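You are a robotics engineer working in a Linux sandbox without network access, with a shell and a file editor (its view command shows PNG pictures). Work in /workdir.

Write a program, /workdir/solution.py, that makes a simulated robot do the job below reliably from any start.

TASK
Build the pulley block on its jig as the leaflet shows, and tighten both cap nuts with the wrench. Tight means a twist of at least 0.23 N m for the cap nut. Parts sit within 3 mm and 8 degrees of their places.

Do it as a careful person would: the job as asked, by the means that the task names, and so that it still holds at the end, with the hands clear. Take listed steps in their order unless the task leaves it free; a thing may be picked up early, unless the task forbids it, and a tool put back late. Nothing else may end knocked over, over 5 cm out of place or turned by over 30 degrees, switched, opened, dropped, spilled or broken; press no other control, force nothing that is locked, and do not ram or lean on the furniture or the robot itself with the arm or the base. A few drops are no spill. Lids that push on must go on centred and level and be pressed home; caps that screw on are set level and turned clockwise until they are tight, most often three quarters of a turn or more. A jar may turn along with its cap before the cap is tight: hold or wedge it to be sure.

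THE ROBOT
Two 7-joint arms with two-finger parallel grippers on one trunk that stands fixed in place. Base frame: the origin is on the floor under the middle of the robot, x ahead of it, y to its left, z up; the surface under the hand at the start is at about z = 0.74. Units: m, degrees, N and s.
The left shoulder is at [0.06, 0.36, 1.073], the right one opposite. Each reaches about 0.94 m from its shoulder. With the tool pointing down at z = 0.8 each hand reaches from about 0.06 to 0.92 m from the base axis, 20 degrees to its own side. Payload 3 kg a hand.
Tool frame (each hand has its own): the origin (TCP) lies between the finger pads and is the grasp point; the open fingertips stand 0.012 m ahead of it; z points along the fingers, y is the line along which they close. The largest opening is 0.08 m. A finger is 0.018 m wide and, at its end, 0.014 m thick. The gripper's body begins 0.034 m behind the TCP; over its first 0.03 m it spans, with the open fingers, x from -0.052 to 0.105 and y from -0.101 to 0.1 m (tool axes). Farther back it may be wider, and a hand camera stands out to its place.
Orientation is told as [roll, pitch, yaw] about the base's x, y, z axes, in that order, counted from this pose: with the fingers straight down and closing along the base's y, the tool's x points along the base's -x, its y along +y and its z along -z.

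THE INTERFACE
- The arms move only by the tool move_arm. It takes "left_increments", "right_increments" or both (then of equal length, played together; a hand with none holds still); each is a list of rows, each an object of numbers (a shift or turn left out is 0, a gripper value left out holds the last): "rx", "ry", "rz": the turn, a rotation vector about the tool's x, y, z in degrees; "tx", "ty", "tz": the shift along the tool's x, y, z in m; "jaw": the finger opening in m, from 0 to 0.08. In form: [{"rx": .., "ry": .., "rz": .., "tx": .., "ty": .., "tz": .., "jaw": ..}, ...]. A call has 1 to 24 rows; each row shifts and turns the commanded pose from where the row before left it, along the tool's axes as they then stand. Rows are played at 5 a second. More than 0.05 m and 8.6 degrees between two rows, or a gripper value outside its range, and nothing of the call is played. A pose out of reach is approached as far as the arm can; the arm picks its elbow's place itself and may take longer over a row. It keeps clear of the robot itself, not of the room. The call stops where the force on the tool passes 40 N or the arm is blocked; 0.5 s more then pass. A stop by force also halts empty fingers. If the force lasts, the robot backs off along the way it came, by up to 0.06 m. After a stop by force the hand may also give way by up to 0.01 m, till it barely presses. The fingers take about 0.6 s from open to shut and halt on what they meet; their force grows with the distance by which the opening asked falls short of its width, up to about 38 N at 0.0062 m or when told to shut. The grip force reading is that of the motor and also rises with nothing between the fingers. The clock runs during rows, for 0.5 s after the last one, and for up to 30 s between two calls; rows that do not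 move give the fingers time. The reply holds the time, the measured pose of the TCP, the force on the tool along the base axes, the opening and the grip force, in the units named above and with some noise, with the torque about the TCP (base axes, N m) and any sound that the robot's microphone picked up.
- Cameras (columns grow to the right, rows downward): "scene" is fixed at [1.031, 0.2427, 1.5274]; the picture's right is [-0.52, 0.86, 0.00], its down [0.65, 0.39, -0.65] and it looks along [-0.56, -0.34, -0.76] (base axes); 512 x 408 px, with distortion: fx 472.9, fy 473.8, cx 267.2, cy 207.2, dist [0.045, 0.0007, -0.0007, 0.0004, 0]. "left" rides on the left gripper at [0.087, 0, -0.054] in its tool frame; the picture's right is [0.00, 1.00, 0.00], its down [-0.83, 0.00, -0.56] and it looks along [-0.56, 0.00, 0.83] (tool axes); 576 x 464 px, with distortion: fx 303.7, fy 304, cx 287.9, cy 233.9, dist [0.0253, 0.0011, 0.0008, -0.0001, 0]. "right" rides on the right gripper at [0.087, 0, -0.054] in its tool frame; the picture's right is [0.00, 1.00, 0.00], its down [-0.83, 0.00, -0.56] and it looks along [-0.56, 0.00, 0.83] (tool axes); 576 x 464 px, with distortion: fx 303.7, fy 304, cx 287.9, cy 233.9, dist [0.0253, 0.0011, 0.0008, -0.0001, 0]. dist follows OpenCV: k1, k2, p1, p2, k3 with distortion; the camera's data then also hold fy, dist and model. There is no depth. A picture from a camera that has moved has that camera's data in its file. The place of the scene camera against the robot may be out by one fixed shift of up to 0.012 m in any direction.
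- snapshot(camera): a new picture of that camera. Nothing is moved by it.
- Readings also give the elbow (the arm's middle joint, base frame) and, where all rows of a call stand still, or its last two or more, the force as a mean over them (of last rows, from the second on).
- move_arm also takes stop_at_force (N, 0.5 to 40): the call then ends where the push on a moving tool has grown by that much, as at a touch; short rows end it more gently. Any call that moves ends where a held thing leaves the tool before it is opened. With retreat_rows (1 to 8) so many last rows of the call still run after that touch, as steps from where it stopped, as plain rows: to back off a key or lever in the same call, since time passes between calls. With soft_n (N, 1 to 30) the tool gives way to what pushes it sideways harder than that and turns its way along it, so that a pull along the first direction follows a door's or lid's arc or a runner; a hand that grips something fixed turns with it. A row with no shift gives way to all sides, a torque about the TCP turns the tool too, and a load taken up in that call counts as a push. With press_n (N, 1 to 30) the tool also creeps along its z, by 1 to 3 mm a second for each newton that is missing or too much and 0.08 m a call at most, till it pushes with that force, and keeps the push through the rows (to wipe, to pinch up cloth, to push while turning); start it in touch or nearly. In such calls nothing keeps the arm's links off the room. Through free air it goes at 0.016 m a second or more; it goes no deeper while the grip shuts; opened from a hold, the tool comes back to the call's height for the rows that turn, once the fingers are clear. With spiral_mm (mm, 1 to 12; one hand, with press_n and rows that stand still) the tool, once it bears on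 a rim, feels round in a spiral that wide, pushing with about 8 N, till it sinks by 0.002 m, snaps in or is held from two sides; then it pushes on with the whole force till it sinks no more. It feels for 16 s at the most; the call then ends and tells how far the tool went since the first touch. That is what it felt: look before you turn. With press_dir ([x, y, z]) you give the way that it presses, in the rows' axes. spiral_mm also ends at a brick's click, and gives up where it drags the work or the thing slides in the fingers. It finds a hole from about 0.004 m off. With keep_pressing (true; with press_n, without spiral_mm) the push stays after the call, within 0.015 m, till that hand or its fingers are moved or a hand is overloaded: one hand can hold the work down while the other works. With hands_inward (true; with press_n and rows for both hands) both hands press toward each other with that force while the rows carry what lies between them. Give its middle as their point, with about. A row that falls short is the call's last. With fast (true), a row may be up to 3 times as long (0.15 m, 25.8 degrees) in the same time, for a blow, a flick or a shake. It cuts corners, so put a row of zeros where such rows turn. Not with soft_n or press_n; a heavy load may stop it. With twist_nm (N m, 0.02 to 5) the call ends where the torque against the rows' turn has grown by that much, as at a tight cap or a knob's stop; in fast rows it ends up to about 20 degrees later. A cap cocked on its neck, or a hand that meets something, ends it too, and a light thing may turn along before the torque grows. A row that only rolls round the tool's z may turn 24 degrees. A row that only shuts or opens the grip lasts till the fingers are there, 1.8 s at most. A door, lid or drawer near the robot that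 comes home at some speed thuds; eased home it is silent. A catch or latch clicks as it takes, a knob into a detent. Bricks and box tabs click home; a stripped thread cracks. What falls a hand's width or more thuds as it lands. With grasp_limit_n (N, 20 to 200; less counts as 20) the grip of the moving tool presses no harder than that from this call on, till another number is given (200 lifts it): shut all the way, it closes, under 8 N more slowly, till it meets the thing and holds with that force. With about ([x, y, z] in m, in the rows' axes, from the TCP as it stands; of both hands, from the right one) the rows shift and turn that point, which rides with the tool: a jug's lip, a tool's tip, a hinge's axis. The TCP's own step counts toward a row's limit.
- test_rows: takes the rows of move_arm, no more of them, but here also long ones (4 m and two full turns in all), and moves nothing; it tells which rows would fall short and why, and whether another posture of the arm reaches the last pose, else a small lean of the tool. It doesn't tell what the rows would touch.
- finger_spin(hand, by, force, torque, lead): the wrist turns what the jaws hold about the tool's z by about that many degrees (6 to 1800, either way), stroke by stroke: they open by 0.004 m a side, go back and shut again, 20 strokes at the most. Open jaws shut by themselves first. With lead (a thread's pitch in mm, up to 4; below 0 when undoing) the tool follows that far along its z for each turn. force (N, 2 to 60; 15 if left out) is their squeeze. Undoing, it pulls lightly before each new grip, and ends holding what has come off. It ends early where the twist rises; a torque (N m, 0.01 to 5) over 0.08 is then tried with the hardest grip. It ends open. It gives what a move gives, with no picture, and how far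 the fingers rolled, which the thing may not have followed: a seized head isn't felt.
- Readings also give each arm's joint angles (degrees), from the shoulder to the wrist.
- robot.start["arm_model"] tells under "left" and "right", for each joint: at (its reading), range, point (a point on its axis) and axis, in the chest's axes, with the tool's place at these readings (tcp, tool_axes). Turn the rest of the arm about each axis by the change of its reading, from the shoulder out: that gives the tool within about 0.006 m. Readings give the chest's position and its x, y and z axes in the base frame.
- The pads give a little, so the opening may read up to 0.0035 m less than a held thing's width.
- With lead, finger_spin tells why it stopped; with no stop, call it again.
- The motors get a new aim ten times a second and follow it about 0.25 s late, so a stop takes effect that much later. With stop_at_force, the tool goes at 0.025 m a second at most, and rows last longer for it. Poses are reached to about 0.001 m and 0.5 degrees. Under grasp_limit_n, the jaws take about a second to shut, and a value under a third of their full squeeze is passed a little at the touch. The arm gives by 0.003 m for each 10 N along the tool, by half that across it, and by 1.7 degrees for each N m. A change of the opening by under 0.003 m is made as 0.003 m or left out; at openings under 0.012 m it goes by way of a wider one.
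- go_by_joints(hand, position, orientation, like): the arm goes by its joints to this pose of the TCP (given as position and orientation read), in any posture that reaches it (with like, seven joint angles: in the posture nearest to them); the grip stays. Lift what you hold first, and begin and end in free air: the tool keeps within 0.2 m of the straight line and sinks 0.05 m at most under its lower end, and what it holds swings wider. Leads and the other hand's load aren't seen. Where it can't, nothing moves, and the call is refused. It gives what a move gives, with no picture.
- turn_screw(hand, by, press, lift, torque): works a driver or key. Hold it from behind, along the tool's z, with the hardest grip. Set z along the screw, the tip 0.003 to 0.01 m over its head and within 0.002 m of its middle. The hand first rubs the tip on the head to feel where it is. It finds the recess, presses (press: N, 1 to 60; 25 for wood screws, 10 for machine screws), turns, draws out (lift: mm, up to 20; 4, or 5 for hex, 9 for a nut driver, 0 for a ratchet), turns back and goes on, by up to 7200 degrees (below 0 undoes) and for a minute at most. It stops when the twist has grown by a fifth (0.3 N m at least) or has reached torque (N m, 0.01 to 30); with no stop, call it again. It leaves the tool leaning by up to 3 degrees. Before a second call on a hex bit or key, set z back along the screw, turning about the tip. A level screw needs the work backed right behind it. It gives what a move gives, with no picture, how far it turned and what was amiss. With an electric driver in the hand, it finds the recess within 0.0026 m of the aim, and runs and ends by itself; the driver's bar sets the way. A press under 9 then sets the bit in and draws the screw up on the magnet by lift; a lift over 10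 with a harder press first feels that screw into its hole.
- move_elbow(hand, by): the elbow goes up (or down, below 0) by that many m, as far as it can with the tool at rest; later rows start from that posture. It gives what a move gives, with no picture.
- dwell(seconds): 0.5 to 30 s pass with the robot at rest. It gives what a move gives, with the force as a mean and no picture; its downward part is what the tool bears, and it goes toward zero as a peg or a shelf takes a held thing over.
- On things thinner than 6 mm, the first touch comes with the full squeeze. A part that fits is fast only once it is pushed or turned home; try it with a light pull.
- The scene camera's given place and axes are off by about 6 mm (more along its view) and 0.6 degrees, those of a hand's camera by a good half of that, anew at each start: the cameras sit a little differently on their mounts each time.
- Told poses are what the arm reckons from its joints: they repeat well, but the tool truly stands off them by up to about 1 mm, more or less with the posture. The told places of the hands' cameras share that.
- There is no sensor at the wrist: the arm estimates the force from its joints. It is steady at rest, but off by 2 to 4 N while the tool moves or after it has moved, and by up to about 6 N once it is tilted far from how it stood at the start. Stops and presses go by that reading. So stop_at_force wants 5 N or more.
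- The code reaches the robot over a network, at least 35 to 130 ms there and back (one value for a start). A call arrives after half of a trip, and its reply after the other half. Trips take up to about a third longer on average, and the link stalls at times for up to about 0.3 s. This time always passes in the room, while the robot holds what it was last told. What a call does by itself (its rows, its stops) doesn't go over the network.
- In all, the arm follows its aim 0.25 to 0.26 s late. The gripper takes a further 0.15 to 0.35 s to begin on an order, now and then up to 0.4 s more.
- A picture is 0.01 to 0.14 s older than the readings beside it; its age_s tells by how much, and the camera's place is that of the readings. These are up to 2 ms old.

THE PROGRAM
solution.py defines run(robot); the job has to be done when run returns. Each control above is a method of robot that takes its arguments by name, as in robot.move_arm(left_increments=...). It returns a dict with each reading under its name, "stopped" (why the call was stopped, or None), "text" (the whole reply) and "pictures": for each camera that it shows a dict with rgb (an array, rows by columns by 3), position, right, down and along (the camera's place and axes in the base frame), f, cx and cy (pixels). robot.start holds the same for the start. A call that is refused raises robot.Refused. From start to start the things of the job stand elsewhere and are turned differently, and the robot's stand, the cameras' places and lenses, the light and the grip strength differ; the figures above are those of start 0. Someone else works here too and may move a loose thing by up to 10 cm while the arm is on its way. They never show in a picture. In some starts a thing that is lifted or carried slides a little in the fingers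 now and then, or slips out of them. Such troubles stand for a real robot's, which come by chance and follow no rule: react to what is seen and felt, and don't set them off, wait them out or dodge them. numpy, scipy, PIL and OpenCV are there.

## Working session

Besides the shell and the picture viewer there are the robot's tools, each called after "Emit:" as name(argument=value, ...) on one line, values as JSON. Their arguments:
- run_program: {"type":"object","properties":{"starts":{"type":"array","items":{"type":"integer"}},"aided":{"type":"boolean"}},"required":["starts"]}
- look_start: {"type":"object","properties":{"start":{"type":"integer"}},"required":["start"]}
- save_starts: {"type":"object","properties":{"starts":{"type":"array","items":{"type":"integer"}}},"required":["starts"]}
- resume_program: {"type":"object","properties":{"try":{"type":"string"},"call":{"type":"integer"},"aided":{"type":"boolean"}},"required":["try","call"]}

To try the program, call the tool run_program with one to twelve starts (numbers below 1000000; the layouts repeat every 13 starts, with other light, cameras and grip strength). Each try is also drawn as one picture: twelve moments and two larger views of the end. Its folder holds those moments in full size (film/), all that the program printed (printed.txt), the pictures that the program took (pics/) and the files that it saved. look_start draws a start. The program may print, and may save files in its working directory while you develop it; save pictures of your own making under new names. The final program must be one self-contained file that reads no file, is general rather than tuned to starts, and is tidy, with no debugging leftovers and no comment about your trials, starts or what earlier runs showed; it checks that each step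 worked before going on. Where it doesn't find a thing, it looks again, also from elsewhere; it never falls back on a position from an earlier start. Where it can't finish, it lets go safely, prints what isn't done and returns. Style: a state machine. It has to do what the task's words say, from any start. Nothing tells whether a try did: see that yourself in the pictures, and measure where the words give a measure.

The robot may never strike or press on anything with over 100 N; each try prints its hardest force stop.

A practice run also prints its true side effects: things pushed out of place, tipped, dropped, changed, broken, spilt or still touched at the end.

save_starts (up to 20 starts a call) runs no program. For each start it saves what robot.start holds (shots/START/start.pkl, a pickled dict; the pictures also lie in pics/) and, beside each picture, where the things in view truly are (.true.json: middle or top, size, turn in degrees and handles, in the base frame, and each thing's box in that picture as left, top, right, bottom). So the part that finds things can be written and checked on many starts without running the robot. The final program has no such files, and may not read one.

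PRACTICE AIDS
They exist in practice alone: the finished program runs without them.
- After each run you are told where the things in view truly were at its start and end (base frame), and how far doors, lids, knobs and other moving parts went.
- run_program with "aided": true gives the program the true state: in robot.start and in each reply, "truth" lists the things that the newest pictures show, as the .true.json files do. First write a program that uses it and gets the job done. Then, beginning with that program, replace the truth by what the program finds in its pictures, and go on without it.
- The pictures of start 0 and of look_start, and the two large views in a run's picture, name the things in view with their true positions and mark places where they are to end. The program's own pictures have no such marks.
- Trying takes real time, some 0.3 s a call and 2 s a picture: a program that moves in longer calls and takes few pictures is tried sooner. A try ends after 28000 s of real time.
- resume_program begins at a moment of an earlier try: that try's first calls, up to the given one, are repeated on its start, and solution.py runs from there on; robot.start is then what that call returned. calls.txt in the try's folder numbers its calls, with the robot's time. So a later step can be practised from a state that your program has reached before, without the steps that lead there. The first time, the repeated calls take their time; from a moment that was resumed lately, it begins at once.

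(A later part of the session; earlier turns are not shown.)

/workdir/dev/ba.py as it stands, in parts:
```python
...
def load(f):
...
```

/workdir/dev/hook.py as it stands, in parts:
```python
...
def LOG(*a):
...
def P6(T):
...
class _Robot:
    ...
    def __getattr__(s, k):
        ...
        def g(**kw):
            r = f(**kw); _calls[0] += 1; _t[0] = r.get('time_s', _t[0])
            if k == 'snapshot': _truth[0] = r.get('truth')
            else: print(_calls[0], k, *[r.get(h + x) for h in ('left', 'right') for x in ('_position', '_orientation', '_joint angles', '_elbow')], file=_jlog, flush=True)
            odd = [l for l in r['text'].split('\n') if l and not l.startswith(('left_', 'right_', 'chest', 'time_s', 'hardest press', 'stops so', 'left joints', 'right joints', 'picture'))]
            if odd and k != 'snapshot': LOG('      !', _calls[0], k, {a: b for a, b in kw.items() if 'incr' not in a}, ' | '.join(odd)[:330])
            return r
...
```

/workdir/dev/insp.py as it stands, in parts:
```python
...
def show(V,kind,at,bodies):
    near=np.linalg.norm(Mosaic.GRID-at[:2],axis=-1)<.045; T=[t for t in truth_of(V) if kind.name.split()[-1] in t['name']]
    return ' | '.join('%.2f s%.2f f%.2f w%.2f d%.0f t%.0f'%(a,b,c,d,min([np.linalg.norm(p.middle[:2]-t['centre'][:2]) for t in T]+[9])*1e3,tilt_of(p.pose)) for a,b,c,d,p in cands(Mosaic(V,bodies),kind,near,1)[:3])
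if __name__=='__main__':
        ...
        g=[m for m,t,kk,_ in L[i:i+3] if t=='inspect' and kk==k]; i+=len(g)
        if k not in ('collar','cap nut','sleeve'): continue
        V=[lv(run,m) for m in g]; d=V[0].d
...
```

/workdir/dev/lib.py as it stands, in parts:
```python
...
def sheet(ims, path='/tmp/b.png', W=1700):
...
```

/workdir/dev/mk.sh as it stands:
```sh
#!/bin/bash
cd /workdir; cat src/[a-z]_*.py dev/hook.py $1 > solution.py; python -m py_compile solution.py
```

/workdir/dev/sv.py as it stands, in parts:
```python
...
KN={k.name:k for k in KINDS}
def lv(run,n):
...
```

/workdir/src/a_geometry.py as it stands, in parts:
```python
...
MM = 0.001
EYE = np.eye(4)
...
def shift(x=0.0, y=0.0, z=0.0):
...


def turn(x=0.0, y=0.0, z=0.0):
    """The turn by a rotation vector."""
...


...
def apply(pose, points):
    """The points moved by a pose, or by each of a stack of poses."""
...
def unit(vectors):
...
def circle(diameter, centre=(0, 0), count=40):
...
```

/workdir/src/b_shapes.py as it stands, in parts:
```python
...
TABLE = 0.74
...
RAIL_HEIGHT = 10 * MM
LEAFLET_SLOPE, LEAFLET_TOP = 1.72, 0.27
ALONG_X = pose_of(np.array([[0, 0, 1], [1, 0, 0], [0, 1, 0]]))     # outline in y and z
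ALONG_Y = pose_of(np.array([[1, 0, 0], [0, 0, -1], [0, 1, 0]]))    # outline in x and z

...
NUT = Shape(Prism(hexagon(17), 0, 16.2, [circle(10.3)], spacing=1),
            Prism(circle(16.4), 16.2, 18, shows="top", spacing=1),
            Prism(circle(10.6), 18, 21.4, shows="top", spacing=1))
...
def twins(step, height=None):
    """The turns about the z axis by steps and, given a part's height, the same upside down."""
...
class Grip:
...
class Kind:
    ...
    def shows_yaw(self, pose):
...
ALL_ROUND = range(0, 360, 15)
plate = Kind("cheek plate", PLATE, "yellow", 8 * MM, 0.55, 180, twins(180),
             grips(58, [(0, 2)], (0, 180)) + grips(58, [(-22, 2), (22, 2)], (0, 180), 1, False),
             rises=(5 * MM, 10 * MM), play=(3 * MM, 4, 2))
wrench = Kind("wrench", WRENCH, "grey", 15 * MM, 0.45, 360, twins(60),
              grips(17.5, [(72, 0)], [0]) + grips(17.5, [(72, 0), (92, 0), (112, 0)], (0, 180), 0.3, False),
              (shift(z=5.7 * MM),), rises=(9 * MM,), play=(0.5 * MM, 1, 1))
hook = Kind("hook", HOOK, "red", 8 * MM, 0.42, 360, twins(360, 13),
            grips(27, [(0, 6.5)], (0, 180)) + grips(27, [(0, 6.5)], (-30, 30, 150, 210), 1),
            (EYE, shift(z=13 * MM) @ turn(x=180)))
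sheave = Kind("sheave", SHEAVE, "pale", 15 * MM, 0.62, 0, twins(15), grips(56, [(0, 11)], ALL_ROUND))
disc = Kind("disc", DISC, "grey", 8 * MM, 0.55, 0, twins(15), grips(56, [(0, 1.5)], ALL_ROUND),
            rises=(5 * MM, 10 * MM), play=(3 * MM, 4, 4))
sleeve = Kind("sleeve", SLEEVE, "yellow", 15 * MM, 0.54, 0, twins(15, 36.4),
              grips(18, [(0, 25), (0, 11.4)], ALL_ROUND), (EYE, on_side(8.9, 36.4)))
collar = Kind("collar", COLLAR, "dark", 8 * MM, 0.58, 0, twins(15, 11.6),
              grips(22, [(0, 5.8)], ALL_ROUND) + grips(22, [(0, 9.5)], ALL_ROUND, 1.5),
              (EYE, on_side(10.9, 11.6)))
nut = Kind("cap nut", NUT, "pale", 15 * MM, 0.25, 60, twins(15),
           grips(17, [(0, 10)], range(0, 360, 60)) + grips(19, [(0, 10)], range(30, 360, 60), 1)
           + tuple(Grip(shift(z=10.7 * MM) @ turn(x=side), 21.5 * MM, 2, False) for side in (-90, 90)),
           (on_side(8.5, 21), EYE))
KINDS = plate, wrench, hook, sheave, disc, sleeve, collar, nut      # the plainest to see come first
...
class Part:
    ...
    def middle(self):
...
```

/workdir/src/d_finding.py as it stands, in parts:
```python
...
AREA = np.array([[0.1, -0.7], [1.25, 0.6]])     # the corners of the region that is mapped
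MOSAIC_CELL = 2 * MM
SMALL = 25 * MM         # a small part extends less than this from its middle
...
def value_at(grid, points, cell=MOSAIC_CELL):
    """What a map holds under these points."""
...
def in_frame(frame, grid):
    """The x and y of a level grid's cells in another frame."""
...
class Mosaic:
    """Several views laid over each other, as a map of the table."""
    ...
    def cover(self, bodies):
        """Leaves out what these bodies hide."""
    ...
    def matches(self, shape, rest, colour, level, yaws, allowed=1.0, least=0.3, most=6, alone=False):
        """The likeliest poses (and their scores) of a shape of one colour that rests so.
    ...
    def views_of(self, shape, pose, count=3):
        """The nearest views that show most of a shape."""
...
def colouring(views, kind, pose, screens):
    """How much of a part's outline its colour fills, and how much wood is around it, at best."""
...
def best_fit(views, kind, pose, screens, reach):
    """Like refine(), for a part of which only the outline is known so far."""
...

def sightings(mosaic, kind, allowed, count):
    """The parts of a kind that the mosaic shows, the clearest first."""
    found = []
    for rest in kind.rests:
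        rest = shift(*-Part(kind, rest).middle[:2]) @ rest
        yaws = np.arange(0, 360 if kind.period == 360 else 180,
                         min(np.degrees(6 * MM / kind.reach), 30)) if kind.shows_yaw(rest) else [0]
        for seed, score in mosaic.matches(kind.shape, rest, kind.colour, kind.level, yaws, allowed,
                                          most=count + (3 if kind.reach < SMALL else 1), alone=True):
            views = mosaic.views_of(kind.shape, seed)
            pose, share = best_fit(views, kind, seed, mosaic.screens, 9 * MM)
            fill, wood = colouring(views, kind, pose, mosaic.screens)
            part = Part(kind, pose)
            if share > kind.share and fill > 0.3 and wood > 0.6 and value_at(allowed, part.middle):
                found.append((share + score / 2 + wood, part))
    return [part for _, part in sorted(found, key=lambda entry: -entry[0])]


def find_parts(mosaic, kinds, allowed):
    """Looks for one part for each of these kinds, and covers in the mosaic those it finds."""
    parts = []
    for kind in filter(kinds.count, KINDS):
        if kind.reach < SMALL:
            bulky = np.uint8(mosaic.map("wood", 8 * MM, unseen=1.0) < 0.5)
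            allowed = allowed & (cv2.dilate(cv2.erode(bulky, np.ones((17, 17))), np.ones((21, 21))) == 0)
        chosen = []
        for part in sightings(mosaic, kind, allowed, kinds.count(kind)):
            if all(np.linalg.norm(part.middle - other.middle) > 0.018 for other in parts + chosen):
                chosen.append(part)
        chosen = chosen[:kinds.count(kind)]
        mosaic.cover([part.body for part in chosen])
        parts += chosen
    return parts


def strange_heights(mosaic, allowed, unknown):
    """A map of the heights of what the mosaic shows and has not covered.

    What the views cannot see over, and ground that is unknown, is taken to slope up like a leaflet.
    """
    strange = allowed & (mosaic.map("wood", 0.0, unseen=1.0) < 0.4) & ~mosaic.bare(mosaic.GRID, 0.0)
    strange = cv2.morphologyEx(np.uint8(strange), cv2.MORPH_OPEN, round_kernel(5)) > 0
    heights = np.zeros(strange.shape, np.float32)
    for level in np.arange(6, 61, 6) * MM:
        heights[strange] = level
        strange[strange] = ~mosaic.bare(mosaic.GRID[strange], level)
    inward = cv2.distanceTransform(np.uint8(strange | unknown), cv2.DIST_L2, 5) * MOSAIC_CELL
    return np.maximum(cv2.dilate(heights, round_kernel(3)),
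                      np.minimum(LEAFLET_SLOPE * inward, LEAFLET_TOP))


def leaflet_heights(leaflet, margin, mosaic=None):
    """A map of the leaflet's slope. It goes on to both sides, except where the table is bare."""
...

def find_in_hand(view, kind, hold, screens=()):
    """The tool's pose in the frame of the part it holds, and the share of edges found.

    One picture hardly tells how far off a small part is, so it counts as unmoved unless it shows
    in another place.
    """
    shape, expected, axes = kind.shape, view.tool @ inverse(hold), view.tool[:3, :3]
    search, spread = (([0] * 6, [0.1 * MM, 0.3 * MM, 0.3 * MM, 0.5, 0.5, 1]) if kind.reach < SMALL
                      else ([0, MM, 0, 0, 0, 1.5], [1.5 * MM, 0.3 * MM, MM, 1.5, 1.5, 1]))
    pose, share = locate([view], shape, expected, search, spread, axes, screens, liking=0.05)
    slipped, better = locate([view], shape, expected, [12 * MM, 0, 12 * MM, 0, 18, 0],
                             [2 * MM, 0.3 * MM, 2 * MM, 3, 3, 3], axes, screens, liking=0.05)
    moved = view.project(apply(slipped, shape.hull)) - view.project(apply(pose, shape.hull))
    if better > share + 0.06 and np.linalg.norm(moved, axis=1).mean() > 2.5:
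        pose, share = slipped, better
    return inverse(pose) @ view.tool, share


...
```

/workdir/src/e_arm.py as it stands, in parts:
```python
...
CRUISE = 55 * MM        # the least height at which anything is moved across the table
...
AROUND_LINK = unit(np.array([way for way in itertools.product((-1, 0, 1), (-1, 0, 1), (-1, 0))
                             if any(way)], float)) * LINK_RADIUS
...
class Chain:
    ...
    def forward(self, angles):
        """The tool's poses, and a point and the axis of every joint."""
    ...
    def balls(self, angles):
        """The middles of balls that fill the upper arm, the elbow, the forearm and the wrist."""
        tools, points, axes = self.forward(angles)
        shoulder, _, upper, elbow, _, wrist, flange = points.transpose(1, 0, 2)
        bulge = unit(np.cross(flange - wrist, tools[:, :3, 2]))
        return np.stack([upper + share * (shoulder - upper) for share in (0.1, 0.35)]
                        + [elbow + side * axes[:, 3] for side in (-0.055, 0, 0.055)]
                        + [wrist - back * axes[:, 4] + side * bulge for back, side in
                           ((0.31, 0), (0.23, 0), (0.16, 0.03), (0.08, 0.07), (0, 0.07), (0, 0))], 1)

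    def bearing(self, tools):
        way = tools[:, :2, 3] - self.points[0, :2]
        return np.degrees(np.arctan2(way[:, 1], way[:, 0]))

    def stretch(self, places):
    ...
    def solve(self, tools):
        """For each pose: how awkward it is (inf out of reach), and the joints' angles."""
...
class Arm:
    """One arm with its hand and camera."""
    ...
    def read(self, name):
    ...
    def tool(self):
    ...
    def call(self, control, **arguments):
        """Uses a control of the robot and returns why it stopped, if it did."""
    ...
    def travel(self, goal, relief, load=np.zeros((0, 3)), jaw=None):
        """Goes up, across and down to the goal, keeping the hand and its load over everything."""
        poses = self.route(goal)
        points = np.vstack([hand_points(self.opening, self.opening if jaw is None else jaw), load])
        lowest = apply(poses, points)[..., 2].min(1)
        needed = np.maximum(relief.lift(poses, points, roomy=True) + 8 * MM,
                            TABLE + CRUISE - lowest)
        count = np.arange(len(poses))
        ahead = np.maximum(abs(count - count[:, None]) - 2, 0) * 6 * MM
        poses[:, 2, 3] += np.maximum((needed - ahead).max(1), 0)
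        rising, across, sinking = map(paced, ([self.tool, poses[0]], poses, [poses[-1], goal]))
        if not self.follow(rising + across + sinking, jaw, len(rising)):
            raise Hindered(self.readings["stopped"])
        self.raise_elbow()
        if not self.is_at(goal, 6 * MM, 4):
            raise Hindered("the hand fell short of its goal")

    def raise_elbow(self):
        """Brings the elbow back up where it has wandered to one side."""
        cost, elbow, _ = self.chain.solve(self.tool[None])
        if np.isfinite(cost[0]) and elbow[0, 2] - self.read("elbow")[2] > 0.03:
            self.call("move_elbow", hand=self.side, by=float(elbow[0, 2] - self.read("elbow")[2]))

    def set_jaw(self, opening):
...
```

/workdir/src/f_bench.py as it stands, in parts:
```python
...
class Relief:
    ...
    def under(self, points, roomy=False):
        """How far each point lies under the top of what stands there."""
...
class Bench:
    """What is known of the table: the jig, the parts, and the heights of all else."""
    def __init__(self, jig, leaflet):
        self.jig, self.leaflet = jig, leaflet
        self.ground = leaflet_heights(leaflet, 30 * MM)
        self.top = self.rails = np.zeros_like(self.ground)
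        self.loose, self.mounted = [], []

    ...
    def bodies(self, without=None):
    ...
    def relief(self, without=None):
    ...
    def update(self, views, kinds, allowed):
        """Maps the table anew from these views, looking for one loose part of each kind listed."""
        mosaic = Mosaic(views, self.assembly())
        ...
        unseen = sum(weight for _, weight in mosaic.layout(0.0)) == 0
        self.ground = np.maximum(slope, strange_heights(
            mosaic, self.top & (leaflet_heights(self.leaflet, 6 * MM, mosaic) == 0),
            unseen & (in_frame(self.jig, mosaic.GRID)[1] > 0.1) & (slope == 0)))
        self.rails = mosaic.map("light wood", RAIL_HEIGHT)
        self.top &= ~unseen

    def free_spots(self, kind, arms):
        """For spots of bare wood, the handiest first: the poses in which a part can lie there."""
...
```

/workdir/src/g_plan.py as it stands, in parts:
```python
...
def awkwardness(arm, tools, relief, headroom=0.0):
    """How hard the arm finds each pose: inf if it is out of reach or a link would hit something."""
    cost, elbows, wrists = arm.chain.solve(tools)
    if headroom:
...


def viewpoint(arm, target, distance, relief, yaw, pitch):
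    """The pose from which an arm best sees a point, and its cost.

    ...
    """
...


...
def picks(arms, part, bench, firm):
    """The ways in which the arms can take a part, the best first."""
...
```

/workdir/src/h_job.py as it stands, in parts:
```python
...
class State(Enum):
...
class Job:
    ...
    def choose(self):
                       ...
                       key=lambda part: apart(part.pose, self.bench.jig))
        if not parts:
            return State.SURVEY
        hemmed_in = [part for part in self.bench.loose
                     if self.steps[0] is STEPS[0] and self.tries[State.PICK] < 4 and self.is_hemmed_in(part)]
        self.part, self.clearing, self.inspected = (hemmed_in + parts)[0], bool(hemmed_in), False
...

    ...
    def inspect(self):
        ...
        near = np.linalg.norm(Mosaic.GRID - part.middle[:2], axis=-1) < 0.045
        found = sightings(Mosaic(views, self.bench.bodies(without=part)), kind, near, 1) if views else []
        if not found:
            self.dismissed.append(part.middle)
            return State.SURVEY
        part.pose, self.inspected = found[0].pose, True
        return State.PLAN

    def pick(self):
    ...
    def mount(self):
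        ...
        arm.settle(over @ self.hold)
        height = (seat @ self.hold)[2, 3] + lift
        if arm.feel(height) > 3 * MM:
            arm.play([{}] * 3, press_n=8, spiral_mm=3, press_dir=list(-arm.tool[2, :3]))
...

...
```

View /tmp/b.png

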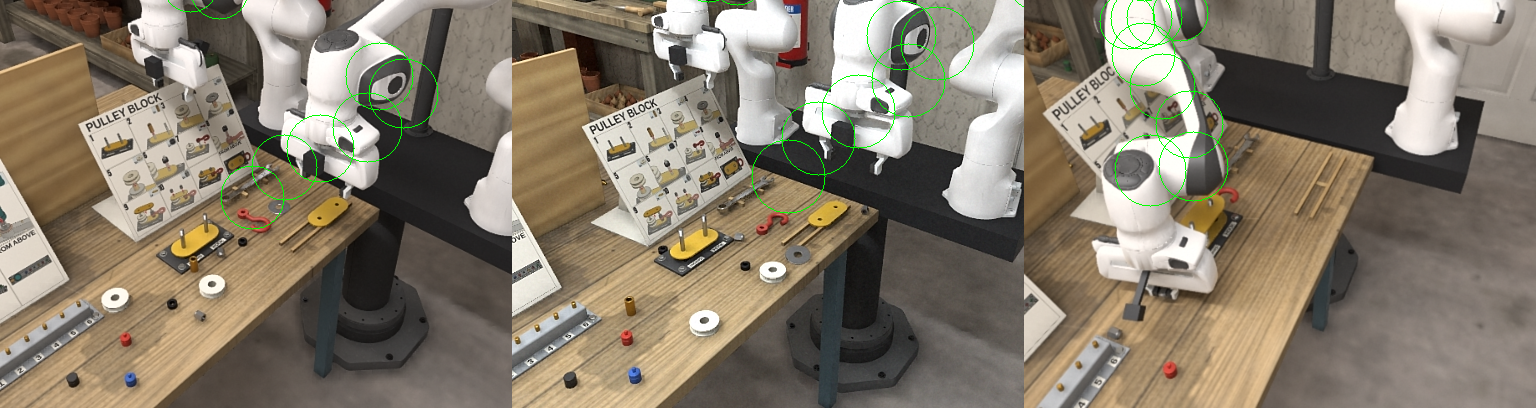

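```bash
cd /workdir; grep -n "other arm" runs/021_start{3,12}/log.txt | cut -c1-250; grep -n -B3 -A3 "other arm" runs/021_start12/log.txt | cut -c1-200 | head -20; cat > /tmp/a.py <<'E'
exec(open('/workdir/dev/sv.py').read().split("if __name__")[0])
for n in range(160,170): v=lv('021_start3',n); print(n,v.tag,P6(v.tool),apply(v.tool,[0,0,-.2]))
E
python /tmp/a.py; sed -n '564,571p' runs/021_start3/calls.txt
```

```text
runs/021_start3/log.txt:176:      ! 439 move_arm {} right hand out of reach, approached as far as the arm can: row 2 (row 2: the arm would meet the other arm; short by 0.009 m and 2.0 degrees) | hardest press of base, trunk or arm so far: 41 N
runs/021_start3/log.txt:231:      ! 507 move_arm {} right hand out of reach, approached as far as the arm can: row 1 (row 1: the arm would meet the other arm; short by 0.006 m and 1.0 degrees) | hardest press of base, trunk or arm so far: 45 N
runs/021_start3/log.txt:278:      ! 569 move_arm {} right hand out of reach, approached as far as the arm can: row 1 (row 1: the arm would meet the other arm; short by 0.006 m and 1.0 degrees) | hardest press of base, trunk or arm so far: 51 N
runs/021_start12/log.txt:50:      ! 163 move_arm {} right hand out of reach, approached as far as the arm can: row 1 (row 1: the arm would meet the other arm; short by 0.016 m and 3.0 degrees)
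47-INSPECT sheave call 135 t309 v44
48-   seen v46 []
49-SURVEY sheave call 142 t330 v47
50:      ! 163 move_arm {} right hand out of reach, approached as far as the arm can: row 1 (row 1: the arm would meet the other arm; short by 0.016 m and 3.0 degrees)
51-   EXC Hindered('the hand fell short of its goal') 
52-RECOVER sheave call 163 t388 v54
53-SURVEY sheave call 165 t392 v54
160 survey (291.4 213.0 187.6 y-97.2 t164.8) [0.2975 0.2651 1.1206]
161 survey (226.8 42.5 186.8 y-38.0 t165.3) [0.187  0.0741 1.1202]
162 survey (407.3 42.3 187.9 y-55.8 t164.9) [0.378  0.0854 1.121 ]
163 survey (588.7 41.4 187.4 y-68.4 t164.6) [0.5693 0.0907 1.1203]
164 survey (766.9 40.9 187.2 y-45.9 t165.2) [0.7308 0.0771 1.1206]
165 survey (770.7 203.4 187.1 y92.9 t165.2) [0.7735 0.1523 1.1204]
166 survey (590.5 205.7 187.0 y89.4 t165.1) [0.5891 0.1544 1.1203]
167 survey (409.2 206.3 186.3 y81.4 t164.9) [0.401  0.1548 1.1194]
168 survey (354.8 40.0 186.9 y-170.8 t165.3) [0.4048 0.0482 1.1204]
169 survey (534.4 37.3 186.0 y174.9 t164.9) [0.5866 0.034  1.1191]
564 1647.4 s snapshot
565 1651.0 s move_arm
566 1651.3 s snapshot
567 1656.3 s move_arm
568 1662.4 s move_arm
569 1663.4 s move_arm
570 1665.0 s move_arm
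571 1667.3 s move_arm
```

```bash
cd /workdir; python - <<'E'
def sub(path, old, new):
    s=open(path).read(); assert s.count(old)==1,(path,old,s.count(old)); open(path,'w').write(s.replace(old,new))
e='/workdir/src/e_arm.py'
sub(e,'''        bulge = unit(np.cross(flange - wrist, tools[:, :3, 2]))
''','''        forearm = axes[:, 4] * np.sign(np.sum(axes[:, 4] * (wrist - elbow), 1, keepdims=True))
        bulge = unit(np.cross(flange - wrist, tools[:, :3, 2]))
''')
sub(e,"[wrist - back * axes[:, 4] + side * bulge for","[wrist - back * forearm + side * bulge for")
sub(e,'''(0, 0.07), (0, 0))], 1)
''','''(0, 0.07), (0, 0))], 1)

    def overlap(self, angles, relief):
        """How deep the links would be in what stands on the table."""
        return relief.under(self.balls(angles)[:, :, None] + AROUND_LINK, roomy=True).max((1, 2))
''')
sub(e,'''                            TABLE + CRUISE - lowest)
''','''                            TABLE + CRUISE - lowest)
        angles = self.chain.solve(poses + np.maximum(needed, 0)[:, None, None] * (shift(z=1) - EYE))[1]
        needed += np.clip(2 * self.chain.overlap(angles, relief), 0, 0.12)
''')
sub(e,'''        cost, elbow, _ = self.chain.solve(self.tool[None])
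        if np.isfinite(cost[0]) and elbow[0, 2] - self.read("elbow")[2] > 0.03:
            self.call("move_elbow", hand=self.side, by=float(elbow[0, 2] - self.read("elbow")[2]))
''','''        cost, angles = self.chain.solve(self.tool[None])
        sag = self.chain.forward(angles)[1][0, 3, 2] - self.read("elbow")[2]
        if np.isfinite(cost[0]) and sag > 0.03:
            self.call("move_elbow", hand=self.side, by=float(sag))
''')
g='/workdir/src/g_plan.py'
s=open(g).read()
old=s[s.index("    cost, elbows, wrists = arm"):s.index("def viewpoint")]
sub(g,old,'''    cost, angles = arm.chain.solve(tools)
    if headroom:
        cost = np.maximum(cost, arm.chain.solve(shift(z=headroom) @ tools)[0])
    hand = apply(tools, np.array([[0, 0, 0], [0, 0, -0.2]]))[..., None, :2]
    other_arm = np.array([arm.home[:2, 3], arm.chain.points[0, :2]]) * [1, -1]
    crowded = np.linalg.norm(hand - other_arm, axis=-1).min((1, 2)) < 0.29
    return np.where(crowded | (arm.chain.overlap(angles, relief) > 0), np.inf, cost)


''')
E
grep -n "share" src/b_shapes.py src/h_job.py src/d_finding.py | grep "kind.share\|wrench.share\|share:"; sed -i "s/if k not in ('collar','cap nut','sleeve'): continue/if k in ('collar','cap nut','sleeve'): continue/; s/(Mosaic(V,bodies),kind,near,1)\[:3\]/(Mosaic(V,bodies),kind,near,1)[:2]/" dev/insp.py;  (python dev/insp.py 021_start3 021_start7 021_start4 021_start6 > /tmp/o1 &  python dev/insp.py 021_start2 021_start12 021_start8 > /tmp/o2; wait); cat /tmp/o1 /tmp/o2 | sort -k4,4
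```

```text
src/b_shapes.py:126:    share: float        # the share of its edges that pictures of it show at the least
src/h_job.py:295:        if share < 0.75 * kind.share:
src/h_job.py:360:                if share > 0.6 * part.kind.share:
src/h_job.py:469:        return self.step_done() if share > 0.75 * wrench.share else State.SURVEY
src/d_finding.py:248:            if share > kind.share and fill > 0.3 and wood > 0.6 and value_at(allowed, part.middle):
start12 98 3 ate 0.93 s0.95 f0.98 w0.99 d1 t13
start2 88 3 ate 0.91 s0.93 f0.98 w1.00 d0 t1
start3 82 3 ate 0.93 s0.96 f0.98 w1.00 d2 t12
start12 26 3 ave 0.86 s0.81 f0.91 w1.00 d0 t0
start12 44 3 ave 0.91 s0.60 f0.91 w1.00 d0 t0
start12 62 3 ave 0.78 s0.90 f0.94 w1.00 d0 t0
start2 26 3 ave 0.81 s0.86 f0.91 w1.00 d0 t0
start2 52 3 ave 0.83 s0.90 f0.93 w1.00 d0 t0
start3 26 3 ave 0.83 s0.87 f0.90 w1.00 d1 t0
start3 44 3 ave 0.82 s0.87 f0.91 w1.00 d0 t0
start7 26 3 ave 0.86 s0.78 f0.90 w1.00 d0 t0
start7 44 3 ave 0.79 s0.83 f0.88 w1.00 d1 t0
start12 35 3 isc 0.70 s0.95 f0.93 w1.00 d1 t1
start2 35 3 isc 0.81 s0.94 f0.89 w1.00 d0 t1
start2 43 3 isc 0.86 s0.94 f0.89 w1.00 d1 t1
start3 35 3 isc 0.81 s0.97 f0.90 w1.00 d0 t12
start7 35 3 isc 0.81 s0.94 f0.89 w1.00 d1 t10
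start12 129 3 nch 0.57 s0.84 f0.73 w0.98 d1 t1
start12 135 3 nch 0.53 s0.81 f0.75 w1.00 d2 t1
start12 156 3 nch 0.53 s0.81 f0.75 w1.00 d2 t1
start2 119 3 nch 0.54 s0.84 f0.75 w1.00 d1 t1
start12 80 3 ook 0.55 s0.77 f0.59 w0.99 d2 t0 | 0.47 s0.57 f0.59 w0.99 d2 t180
start2 70 3 ook 0.63 s0.75 f0.60 w1.00 d1 t0 | 0.56 s0.62 f0.60 w1.00 d2 t180
start3 64 3 ook 0.63 s0.85 f0.59 w1.00 d1 t0 | 0.56 s0.64 f0.59 w1.00 d2 t180
start7 73 3 ook 0.64 s0.77 f0.59 w1.00 d2 t0 | 0.56 s0.61 f0.59 w1.00 d3 t180
```

```bash
cd /workdir; cat > /tmp/sub.py <<'E'
def sub(path, old, new):
    path='/workdir/src/'+{'a':'a_geometry','b':'b_shapes','c':'c_vision','d':'d_finding','e':'e_arm','f':'f_bench','g':'g_plan','h':'h_job'}[path]+'.py'
    s=open(path).read(); assert s.count(old)==1,(path,old,s.count(old)); open(path,'w').write(s.replace(old,new))
def between(path, start, end, new):
    p='/workdir/src/'+{'a':'a_geometry','b':'b_shapes','c':'c_vision','d':'d_finding','e':'e_arm','f':'f_bench','g':'g_plan','h':'h_job'}[path]+'.py'
    s=open(p).read(); assert s.count(start)==1,(start,s.count(start)); i=s.index(start); j=s.index(end,i) if end else len(s); open(p,'w').write(s[:i]+new+s[j:])
E
python - <<'E'
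exec(open('/tmp/sub.py').read())
sub('b','''    share: float        # the share of its edges that pictures of it show at the least
''','''    far_share: float    # the share of its edges that a survey's pictures show at the least
    share: float        # the same for pictures from close by
''')
sub('b','8 * MM, 0.55, 180,','8 * MM, 0.55, 0.55, 180,')
sub('b','15 * MM, 0.45, 360,','15 * MM, 0.42, 0.4, 360,')
sub('b','8 * MM, 0.42, 360,','8 * MM, 0.42, 0.42, 360,')
sub('b','15 * MM, 0.62, 0, twins(15), grips','15 * MM, 0.62, 0.6, 0, twins(15),\n              grips')
sub('b','8 * MM, 0.55, 0,','8 * MM, 0.55, 0.5, 0,')
sub('b','15 * MM, 0.54, 0,','15 * MM, 0.54, 0.48, 0,')
sub('b','8 * MM, 0.58, 0,','8 * MM, 0.55, 0.47, 0,')
sub('b','15 * MM, 0.25, 60,','15 * MM, 0.25, 0.32, 60,')
sub('b','''           + tuple(Grip(shift(z=10.7 * MM) @ turn(x=side), 21.5 * MM, 2, False) for side in (-90, 90)),
''','''           + tuple(Grip(turn(z=yaw) @ shift(aside * MM, 0, 10.7 * MM) @ turn(x=side), 21.5 * MM,
                        2 + aside / 10, False)
                   for yaw, aside in ((0, 0), (0, 6), (180, 6)) for side in (-90, 90)),
''')
between('d','def sightings','def find_parts','''def sightings(mosaic, kind, allowed, count, least):
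    """The parts of a kind that the mosaic shows, the clearest first.

    At least this share of the edges has to show, and more where there isn't wood all around.
    """
    found = []
    for rest in kind.rests:
        rest = shift(*-Part(kind, rest).middle[:2]) @ rest
        yaws = np.arange(0, 360 if kind.period == 360 else 180,
                         min(np.degrees(6 * MM / kind.reach), 30)) if kind.shows_yaw(rest) else [0]
        for seed, score in mosaic.matches(kind.shape, rest, kind.colour, kind.level, yaws, allowed, 0.22,
                                          count + (3 if kind.reach < SMALL else 1), alone=True):
            views = mosaic.views_of(kind.shape, seed)
            pose, share = best_fit(views, kind, seed, mosaic.screens, 9 * MM)
            fill, wood = colouring(views, kind, pose, mosaic.screens)
            part = Part(kind, pose)
            if share > least + max(0.95 - wood, 0) / 2 and fill > 0.3 and value_at(allowed, part.middle):
                found.append((1.5 * share + score / 2 + wood, part))
    return [part for _, part in sorted(found, key=lambda entry: -entry[0])]


''')
sub('d','allowed, kinds.count(kind)):','allowed, kinds.count(kind), kind.far_share):')
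E
cat > /tmp/a.py <<'E'
exec(open('/workdir/dev/sv.py').read().split("if __name__")[0])
st=pickle.load(open('/workdir/runs/021_start3/c0458.pkl','rb')); rd=pickle.load(open('/workdir/shots/3/start.pkl','rb')); arms=[Arm(None,x,rd) for x in ('left','right')]
ims=[]
for ns in ((108,109),(125,126),(125,126,109,176,177)):
    V=[lv('021_start3',n) for n in ns]
    B=Bench(st['jig'],st['leaflet']); B.ground=st['ground'].copy(); B.top=st['top']; B.rails=st['light']; B.mounted=[Part(KN[n],p) for n,p in st['mounted']]; B.loose=[Part(KN[n],p) for n,p in st['parts']]
    part=[p for p in B.loose if p.kind is nut][0]
    m=Mosaic(V,B.bodies(without=part)); near=np.linalg.norm(Mosaic.GRID-part.middle[:2],axis=-1)<.045
    f=sightings(m,nut,near,1,nut.share); print([P6(p.pose) for p in f]); part.pose=f[0].pose
    m.cover([part.body]); near=np.linalg.norm(Mosaic.GRID-part.middle[:2],axis=-1)<.06
    g=strange_heights(m,np.linalg.norm(Mosaic.GRID-part.middle[:2],axis=-1)<.1,np.zeros_like(near))
    i,j=((part.middle[:2]-AREA[0])/MOSAIC_CELL+.5).astype(int)
    for G in (B.ground,g):
        im=cv2.applyColorMap(np.uint8(np.clip(G[j-30:j+30,i-30:i+30]/.06,0,1)*255),cv2.COLORMAP_JET)[:,:,::-1]; im=cv2.resize(im,None,fx=4,fy=4,interpolation=0)
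        for q in apply(part.pose,NUT.hull): cv2.circle(im,tuple(int(x) for x in ((q[:2]-AREA[0])/MOSAIC_CELL-[i-30,j-30]+.5)*4),0,(255,255,255))
        ims.append(im)
    for G in (B.ground,np.where(near,g,B.ground)):
        B.ground=G; W=picks(arms,part,B,False); print(len(W),[(w.arm.side,P6(w.tool),round(w.cost,1)) for w in W[:2]])
sheet(ims,W=1440)
E
python /tmp/a.py
```

```text
['(847.4 -15.6 8.5 y178.6 t89.9)']
10 [('left', '(839.1 -4.6 16.4 y-1.4 t150.0)', np.float64(7.5)), ('left', '(839.1 -4.6 16.4 y178.6 t150.0)', np.float64(7.5))]
10 [('left', '(839.1 -4.6 16.4 y-1.4 t150.0)', np.float64(7.5)), ('left', '(839.1 -4.6 16.4 y178.6 t150.0)', np.float64(7.5))]
['(847.8 -15.7 8.5 y179.3 t90.0)']
10 [('left', '(839.4 -4.9 16.4 y-0.7 t150.0)', np.float64(7.6)), ('left', '(839.4 -4.9 16.4 y179.3 t150.0)', np.float64(7.6))]
10 [('left', '(839.4 -4.9 16.4 y-0.7 t150.0)', np.float64(7.6)), ('left', '(839.4 -4.9 16.4 y179.3 t150.0)', np.float64(7.6))]
['(847.8 -15.6 8.5 y179.3 t90.0)']
10 [('left', '(839.4 -4.8 16.4 y-0.7 t150.0)', np.float64(7.6)), ('left', '(839.4 -4.8 16.4 y179.3 t150.0)', np.float64(7.6))]
10 [('left', '(839.4 -4.8 16.4 y-0.7 t150.0)', np.float64(7.6)), ('left', '(839.4 -4.8 16.4 y179.3 t150.0)', np.float64(7.6))]
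```

View /tmp/b.png

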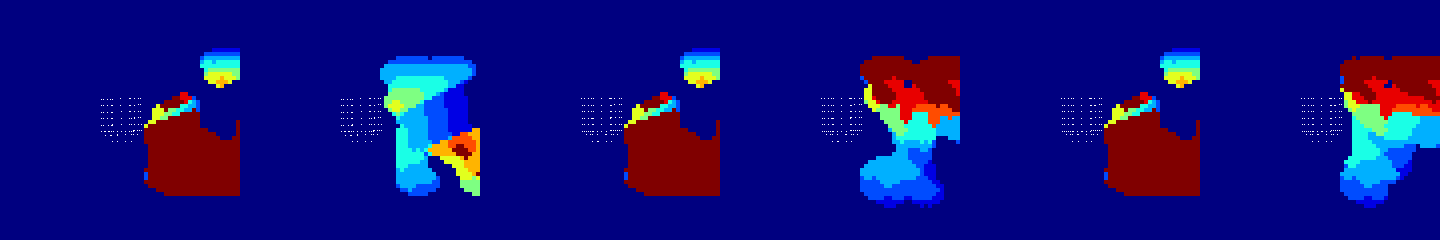

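```bash
cd /workdir; python - <<'E'
exec(open('/tmp/sub.py').read())
sub('b','LEAFLET_SLOPE, LEAFLET_TOP = 1.72, 0.27\n','LEAFLET_SLOPE, LEAFLET_TOP = 1.72, 0.27\nBOARD_TOP = 0.41        # the height of the board at the back of the bench\n')
sub('d','def strange_heights(mosaic, allowed, unknown):','def strange_heights(mosaic, allowed, unknown=False):')
sub('d','def find_in_hand(','''def board_heights(jig):
    """A map of the room to leave for the board at the back of the bench, which the leaflet hides."""
    x, y = in_frame(jig, Mosaic.GRID)
    return np.float32((y > 0.31) & (x < 0.08)) * BOARD_TOP


def find_in_hand(''')
sub('f','self.ground = leaflet_heights(leaflet, 30 * MM)','self.ground = np.maximum(leaflet_heights(leaflet, 30 * MM), board_heights(jig))')
sub('f','''        self.ground = np.maximum(slope, strange_heights(
            mosaic, self.top & (leaflet_heights(self.leaflet, 6 * MM, mosaic) == 0),
            unseen & (in_frame(self.jig, mosaic.GRID)[1] > 0.1) & (slope == 0)))
''','''        strange = strange_heights(
            mosaic, self.top & (leaflet_heights(self.leaflet, 6 * MM, mosaic) == 0),
            unseen & (in_frame(self.jig, mosaic.GRID)[1] > 0.1) & (slope == 0))
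        self.ground = np.max([slope, strange, board_heights(self.jig)], axis=0)
''')
sub('f','''    def free_spots(''','''    def update_around(self, part, views):
        """Corrects the heights around a part from views of it."""
        distance = np.linalg.norm(Mosaic.GRID - part.middle[:2], axis=-1)
        allowed = self.top & (in_frame(self.leaflet, Mosaic.GRID)[1] < -6 * MM)
        heights = strange_heights(Mosaic(views, self.bodies()), allowed & (distance < 0.1))
        heights = np.where(self.ground > 0, np.minimum(self.ground, heights), heights)
        self.ground = np.where(allowed & (distance < 0.06), heights, self.ground)

    def free_spots(''')
sub('h','''        found = sightings(Mosaic(views, self.bench.bodies(without=part)), kind, near, 1) if views else []
''','''        found = views and sightings(Mosaic(views, self.bench.bodies(without=part)), kind, near, 1,
                                    kind.share)
''')
sub('h','''        part.pose, self.inspected = found[0].pose, True
''','''        part.pose, self.inspected = found[0].pose, True
        self.bench.update_around(part, views)
''')
sub('h','''        if not parts:
            return State.SURVEY
''','''        if not parts:
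            self.dismissed.clear()
            return State.SURVEY
''')
sub('h','''        height = (seat @ self.hold)[2, 3] + lift
''','''        height = (seat @ self.hold)[2, 3] + max(lift, 0 if self.part.kind is nut else MM)
''')
E
python - <<'E'
s=open('/workdir/dev/hook.py').read()
s=s.replace("""'picture'))]""","""'picture'))]""").replace("""LOG('      !', _calls[0], k, {a: b for a, b in kw.items() if 'incr' not in a}, ' | '.join(odd)[:330])""","""LOG('      !', _calls[0], k, [a for a in kw if 'incr' not in a][:1], ' | '.join(odd).split('; the commanded')[0].replace('the force on the tool changed by as much as was asked', 'touch')[:230])""")
open('/workdir/dev/hook.py','w').write(s)
E
grep -n "hardest" dev/hook.py | cut -c1-200; bash dev/mk.sh; cp /tmp/oldbench/* /tmp/; (python dev/plan_test.py 0 3 5 7 10 6 > /tmp/o1 2>&1 & python dev/plan_test.py 4 11 8 9 12 1 2 > /tmp/o2 2>&1; wait); cat /tmp/o1 /tmp/o2
```

```text
30:            odd = [l for l in r['text'].split('\n') if l and not l.startswith(('left_', 'right_', 'chest', 'time_s', 'hardest press', 'stops so', 'left joints', 'right joints', 'picture'))]
0 eeve r lean0 c0.0>0.0+0 | eave l lean0 c0.1>1.4+7 | disc r lean0 c0.6>0.4+7 | eave r lean0 c0.1>0.0+0 | llar l lean0 c0.4>1.4+9 | hook r lean0 c0.4>1.0+0 | llar l lean0 c2.0>0.0+0 | late r lean0 c0.5>0.0+0 |  nut r lean45 c4.3>2.2+0 |  nut l lean45 c3.6>2.2+0 | wr STAGE l lean8 c1.1 w18 (721.2 -46.9 5.7 y150.0 t0.0) 1s | wr STAGE l lean8 c1.1 w18 (721.2 -46.9 5.7 y150.0 t0.0) 1s
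3 eeve l lean0 c0.0>0.0+0 | eave l lean0 c0.4>1.3+7 | disc r lean8 c1.6>0.4+4 | eave l lean0 c0.1>0.0+0 | llar l lean0 c0.7>1.5+9 | hook r lean0 c0.4>1.0+0 | llar l lean8 c2.3>0.4+0 | late r lean0 c3.2>0.6+0 |  nut STAGE l lean0 c1.6 w19 (597.2 109.7 8.5 y165.0 t90.0) 0s |  nut NONE 0 (858.4 19.8 8.5 y88.7 t90.0) | wr l lean8 c1.4>0.4+0 | wr r lean8 c1.5>0.4+0
5 eeve l lean0 c0.0>0.0+0 | eave r lean0 c0.0>1.3+7 | disc r lean0 c0.4>0.1+1 | eave l lean0 c0.0>0.0+0 | llar r lean8 c1.5>1.7+7 | hook l lean0 c0.5>1.0+0 | llar NONE 0 (541.2 -169.0 -0.1 y0.0 t0.1) | late r lean0 c2.7>0.6+0 |  nut r lean45 c3.7>2.2+0 |  nut l lean38 c3.0>2.6+0 | wr r lean0 c1.8>0.0+0 | wr l lean0 c0.8>0.0+0
7 eeve r lean30 c1.9>1.5+0 | eave l lean0 c0.1>1.3+7 | disc l lean8 c1.0>0.4+4 | eave l lean0 c0.3>0.0+0 | llar l lean0 c0.4>1.5+9 | hook l lean0 c0.1>1.0+0 | llar r lean8 c4.0>0.4+0 | late r lean0 c0.4>0.0+0 |  nut r lean45 c4.9>2.2+0 |  nut r lean0 c0.5>0.0+0 | wr STAGE l lean7 c2.2 w18 (721.2 106.9 5.7 y-150.0 t0.0) 1s | wr STAGE l lean7 c2.2 w18 (721.2 106.9 5.7 y-150.0 t0.0) 1s
10 eeve l lean0 c0.0>0.1+0 | eave l lean0 c0.1>1.5+7 | disc l lean8 c1.4>0.6+6 | eave l lean0 c0.1>0.1+0 | llar l lean8 c2.0>1.7+7 | hook r lean0 c0.1>1.0+0 | llar l lean0 c2.2>0.0+0 | late r lean0 c0.6>0.0+0 |  nut STAGE l lean38 c5.1 w22 (610.3 77.2 8.5 y-105.0 t90.0) 1s |  nut STAGE l lean8 c1.9 w19 (610.3 77.2 8.5 y-105.0 t90.0) 1s | wr NONE 266 (578.4 -39.9 14.7 y179.6 t0.1) | wr r lean0 c0.7>0.0+0
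6 eeve l lean0 c0.0>0.0+0 | eave l lean0 c0.3>1.3+7 | disc r lean8 c1.8>0.5+5 | eave r lean0 c0.1>0.0+0 | llar l lean0 c1.6>1.5+9 | hook r lean0 c0.2>1.0+0 | llar l lean0 c0.7>0.0+0 | late r lean0 c0.5>0.0+0 |  nut STAGE l lean10 c4.0 w19 (554.7 110.7 8.5 y150.0 t90.0) 1s |  nut STAGE l lean0 c2.6 w22 (552.4 112.4 8.5 y135.0 t90.0) 1s | wr STAGE l lean7 c2.2 w18 (641.2 186.9 5.7 y-150.0 t0.0) 1s | wr STAGE l lean7 c2.2 w18 (641.2 186.9 5.7 y-150.0 t0.0) 1s
4 eeve r lean0 c0.0>0.0+0 | eave r lean0 c0.2>1.3+7 | disc r lean0 c0.3>0.1+1 | eave r lean0 c0.5>0.0+0 | llar r lean0 c0.2>1.5+9 | hook r lean0 c0.4>1.0+0 | llar r lean0 c0.3>0.0+0 | late r lean0 c0.4>0.0+0 |  nut STAGE l lean0 c2.7 w19 (649.7 -42.8 8.5 y105.0 t90.0) 0s |  nut l lean30 c2.2>1.7+0 | wr STAGE r lean30 c2.6 w18 (770.6 24.2 5.7 y-165.0 t0.0) 1s | wr STAGE r lean30 c2.6 w18 (770.6 24.2 5.7 y-165.0 t0.0) 1s
11 eeve r lean0 c0.0>0.0+0 | eave r lean0 c0.0>1.3+7 | disc r lean0 c0.2>0.3+6 | eave r lean0 c0.1>0.0+0 | llar r lean8 c2.0>1.7+7 | hook r lean0 c1.0>1.0+0 | llar r lean0 c1.0>0.0+0 | late r lean0 c0.1>0.0+0 |  nut NONE 0 (831.8 163.4 8.5 y-95.5 t90.0) |  nut NONE 0 (767.7 395.8 0.0 y-30.5 t0.0) | wr NONE 0 (840.2 -272.7 14.5 y-91.5 t0.3) | wr NONE 0 (840.2 -272.7 14.5 y-91.5 t0.3)
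8 eeve r lean0 c0.0>0.0+0 | eave r lean0 c0.2>1.3+7 | disc l lean0 c0.3>0.1+1 | eave r lean22 c1.5>1.1+0 | llar l lean0 c1.0>1.5+9 | hook l lean0 c0.4>1.0+0 | llar r lean8 c1.0>0.4+0 | late r lean0 c0.5>0.0+0 |  nut l lean45 c4.9>2.2+0 |  nut r lean30 c4.4>3.0+0 | wr NONE 0 (481.1 -190.3 9.0 y179.2 t1.9) | wr NONE 0 (481.1 -190.3 9.0 y179.2 t1.9)
9 eeve r lean0 c0.0>0.0+0 | eave r lean8 c0.7>1.7+6 | disc r lean8 c1.2>0.5+5 | eave r lean0 c0.4>0.0+0 | llar l lean8 c1.8>1.7+7 | hook l lean0 c0.3>1.0+0 | llar l lean0 c0.8>0.0+0 | late l lean0 c0.6>0.0+0 |  nut l lean45 c3.5>2.3+0 |  nut l lean45 c3.5>2.2+0 | wr r lean0 c1.7>0.0+0 | wr l lean0 c0.7>0.2+0
12 eeve l lean0 c0.0>0.0+0 | eave l lean0 c0.1>1.3+7 | disc r lean0 c0.8>0.5+7 | eave l lean0 c0.2>0.0+0 | llar l lean22 c4.0>2.3+2 | hook r lean0 c0.5>1.0+0 | llar l lean0 c0.6>0.0+0 | late l lean30 c4.7>1.6+0 |  nut l lean30 c3.0>3.0+0 |  nut l lean0 c0.7>0.0+0 | wr l lean0 c1.0>0.0+0 | wr r lean0 c1.3>0.0+0
1 eeve r lean30 c2.1>1.5+0 | eave l lean0 c0.8>1.4+7 | disc r lean15 c1.8>0.2+4 | eave l lean0 c0.1>0.0+0 | llar r lean22 c2.5>2.3+2 | hook l lean0 c0.6>1.0+0 | llar r lean0 c1.3>0.0+0 | late r lean0 c0.6>0.0+0 |  nut l lean38 c3.6>2.6+0 |  nut l lean45 c3.4>2.2+0 | wr r lean0 c1.7>0.0+0 | wr l lean0 c0.8>0.0+0
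2 eeve l lean23 c1.3>1.1+0 | eave l lean0 c0.2>1.3+7 | disc l lean0 c0.0>0.0+0 | eave r lean30 c1.8>1.5+0 | llar l lean0 c0.4>1.5+9 | hook r lean0 c0.5>1.0+0 | llar l lean0 c0.8>0.0+0 | late r lean0 c0.5>0.0+0 |  nut l lean45 c3.7>2.2+0 |  nut l lean45 c3.3>2.2+0 | wr l lean0 c0.6>0.0+0 | wr l lean0 c0.6>0.0+0
```

```bash
cd /workdir; bash dev/mk.sh; grep -n "^def run" solution.py; free -m | head -2
```

```text
2011:def run(robot):
2088:def run(robot):
               total        used        free      shared  buff/cache   available
Mem:            3984         273        3790          13          89        3711
```

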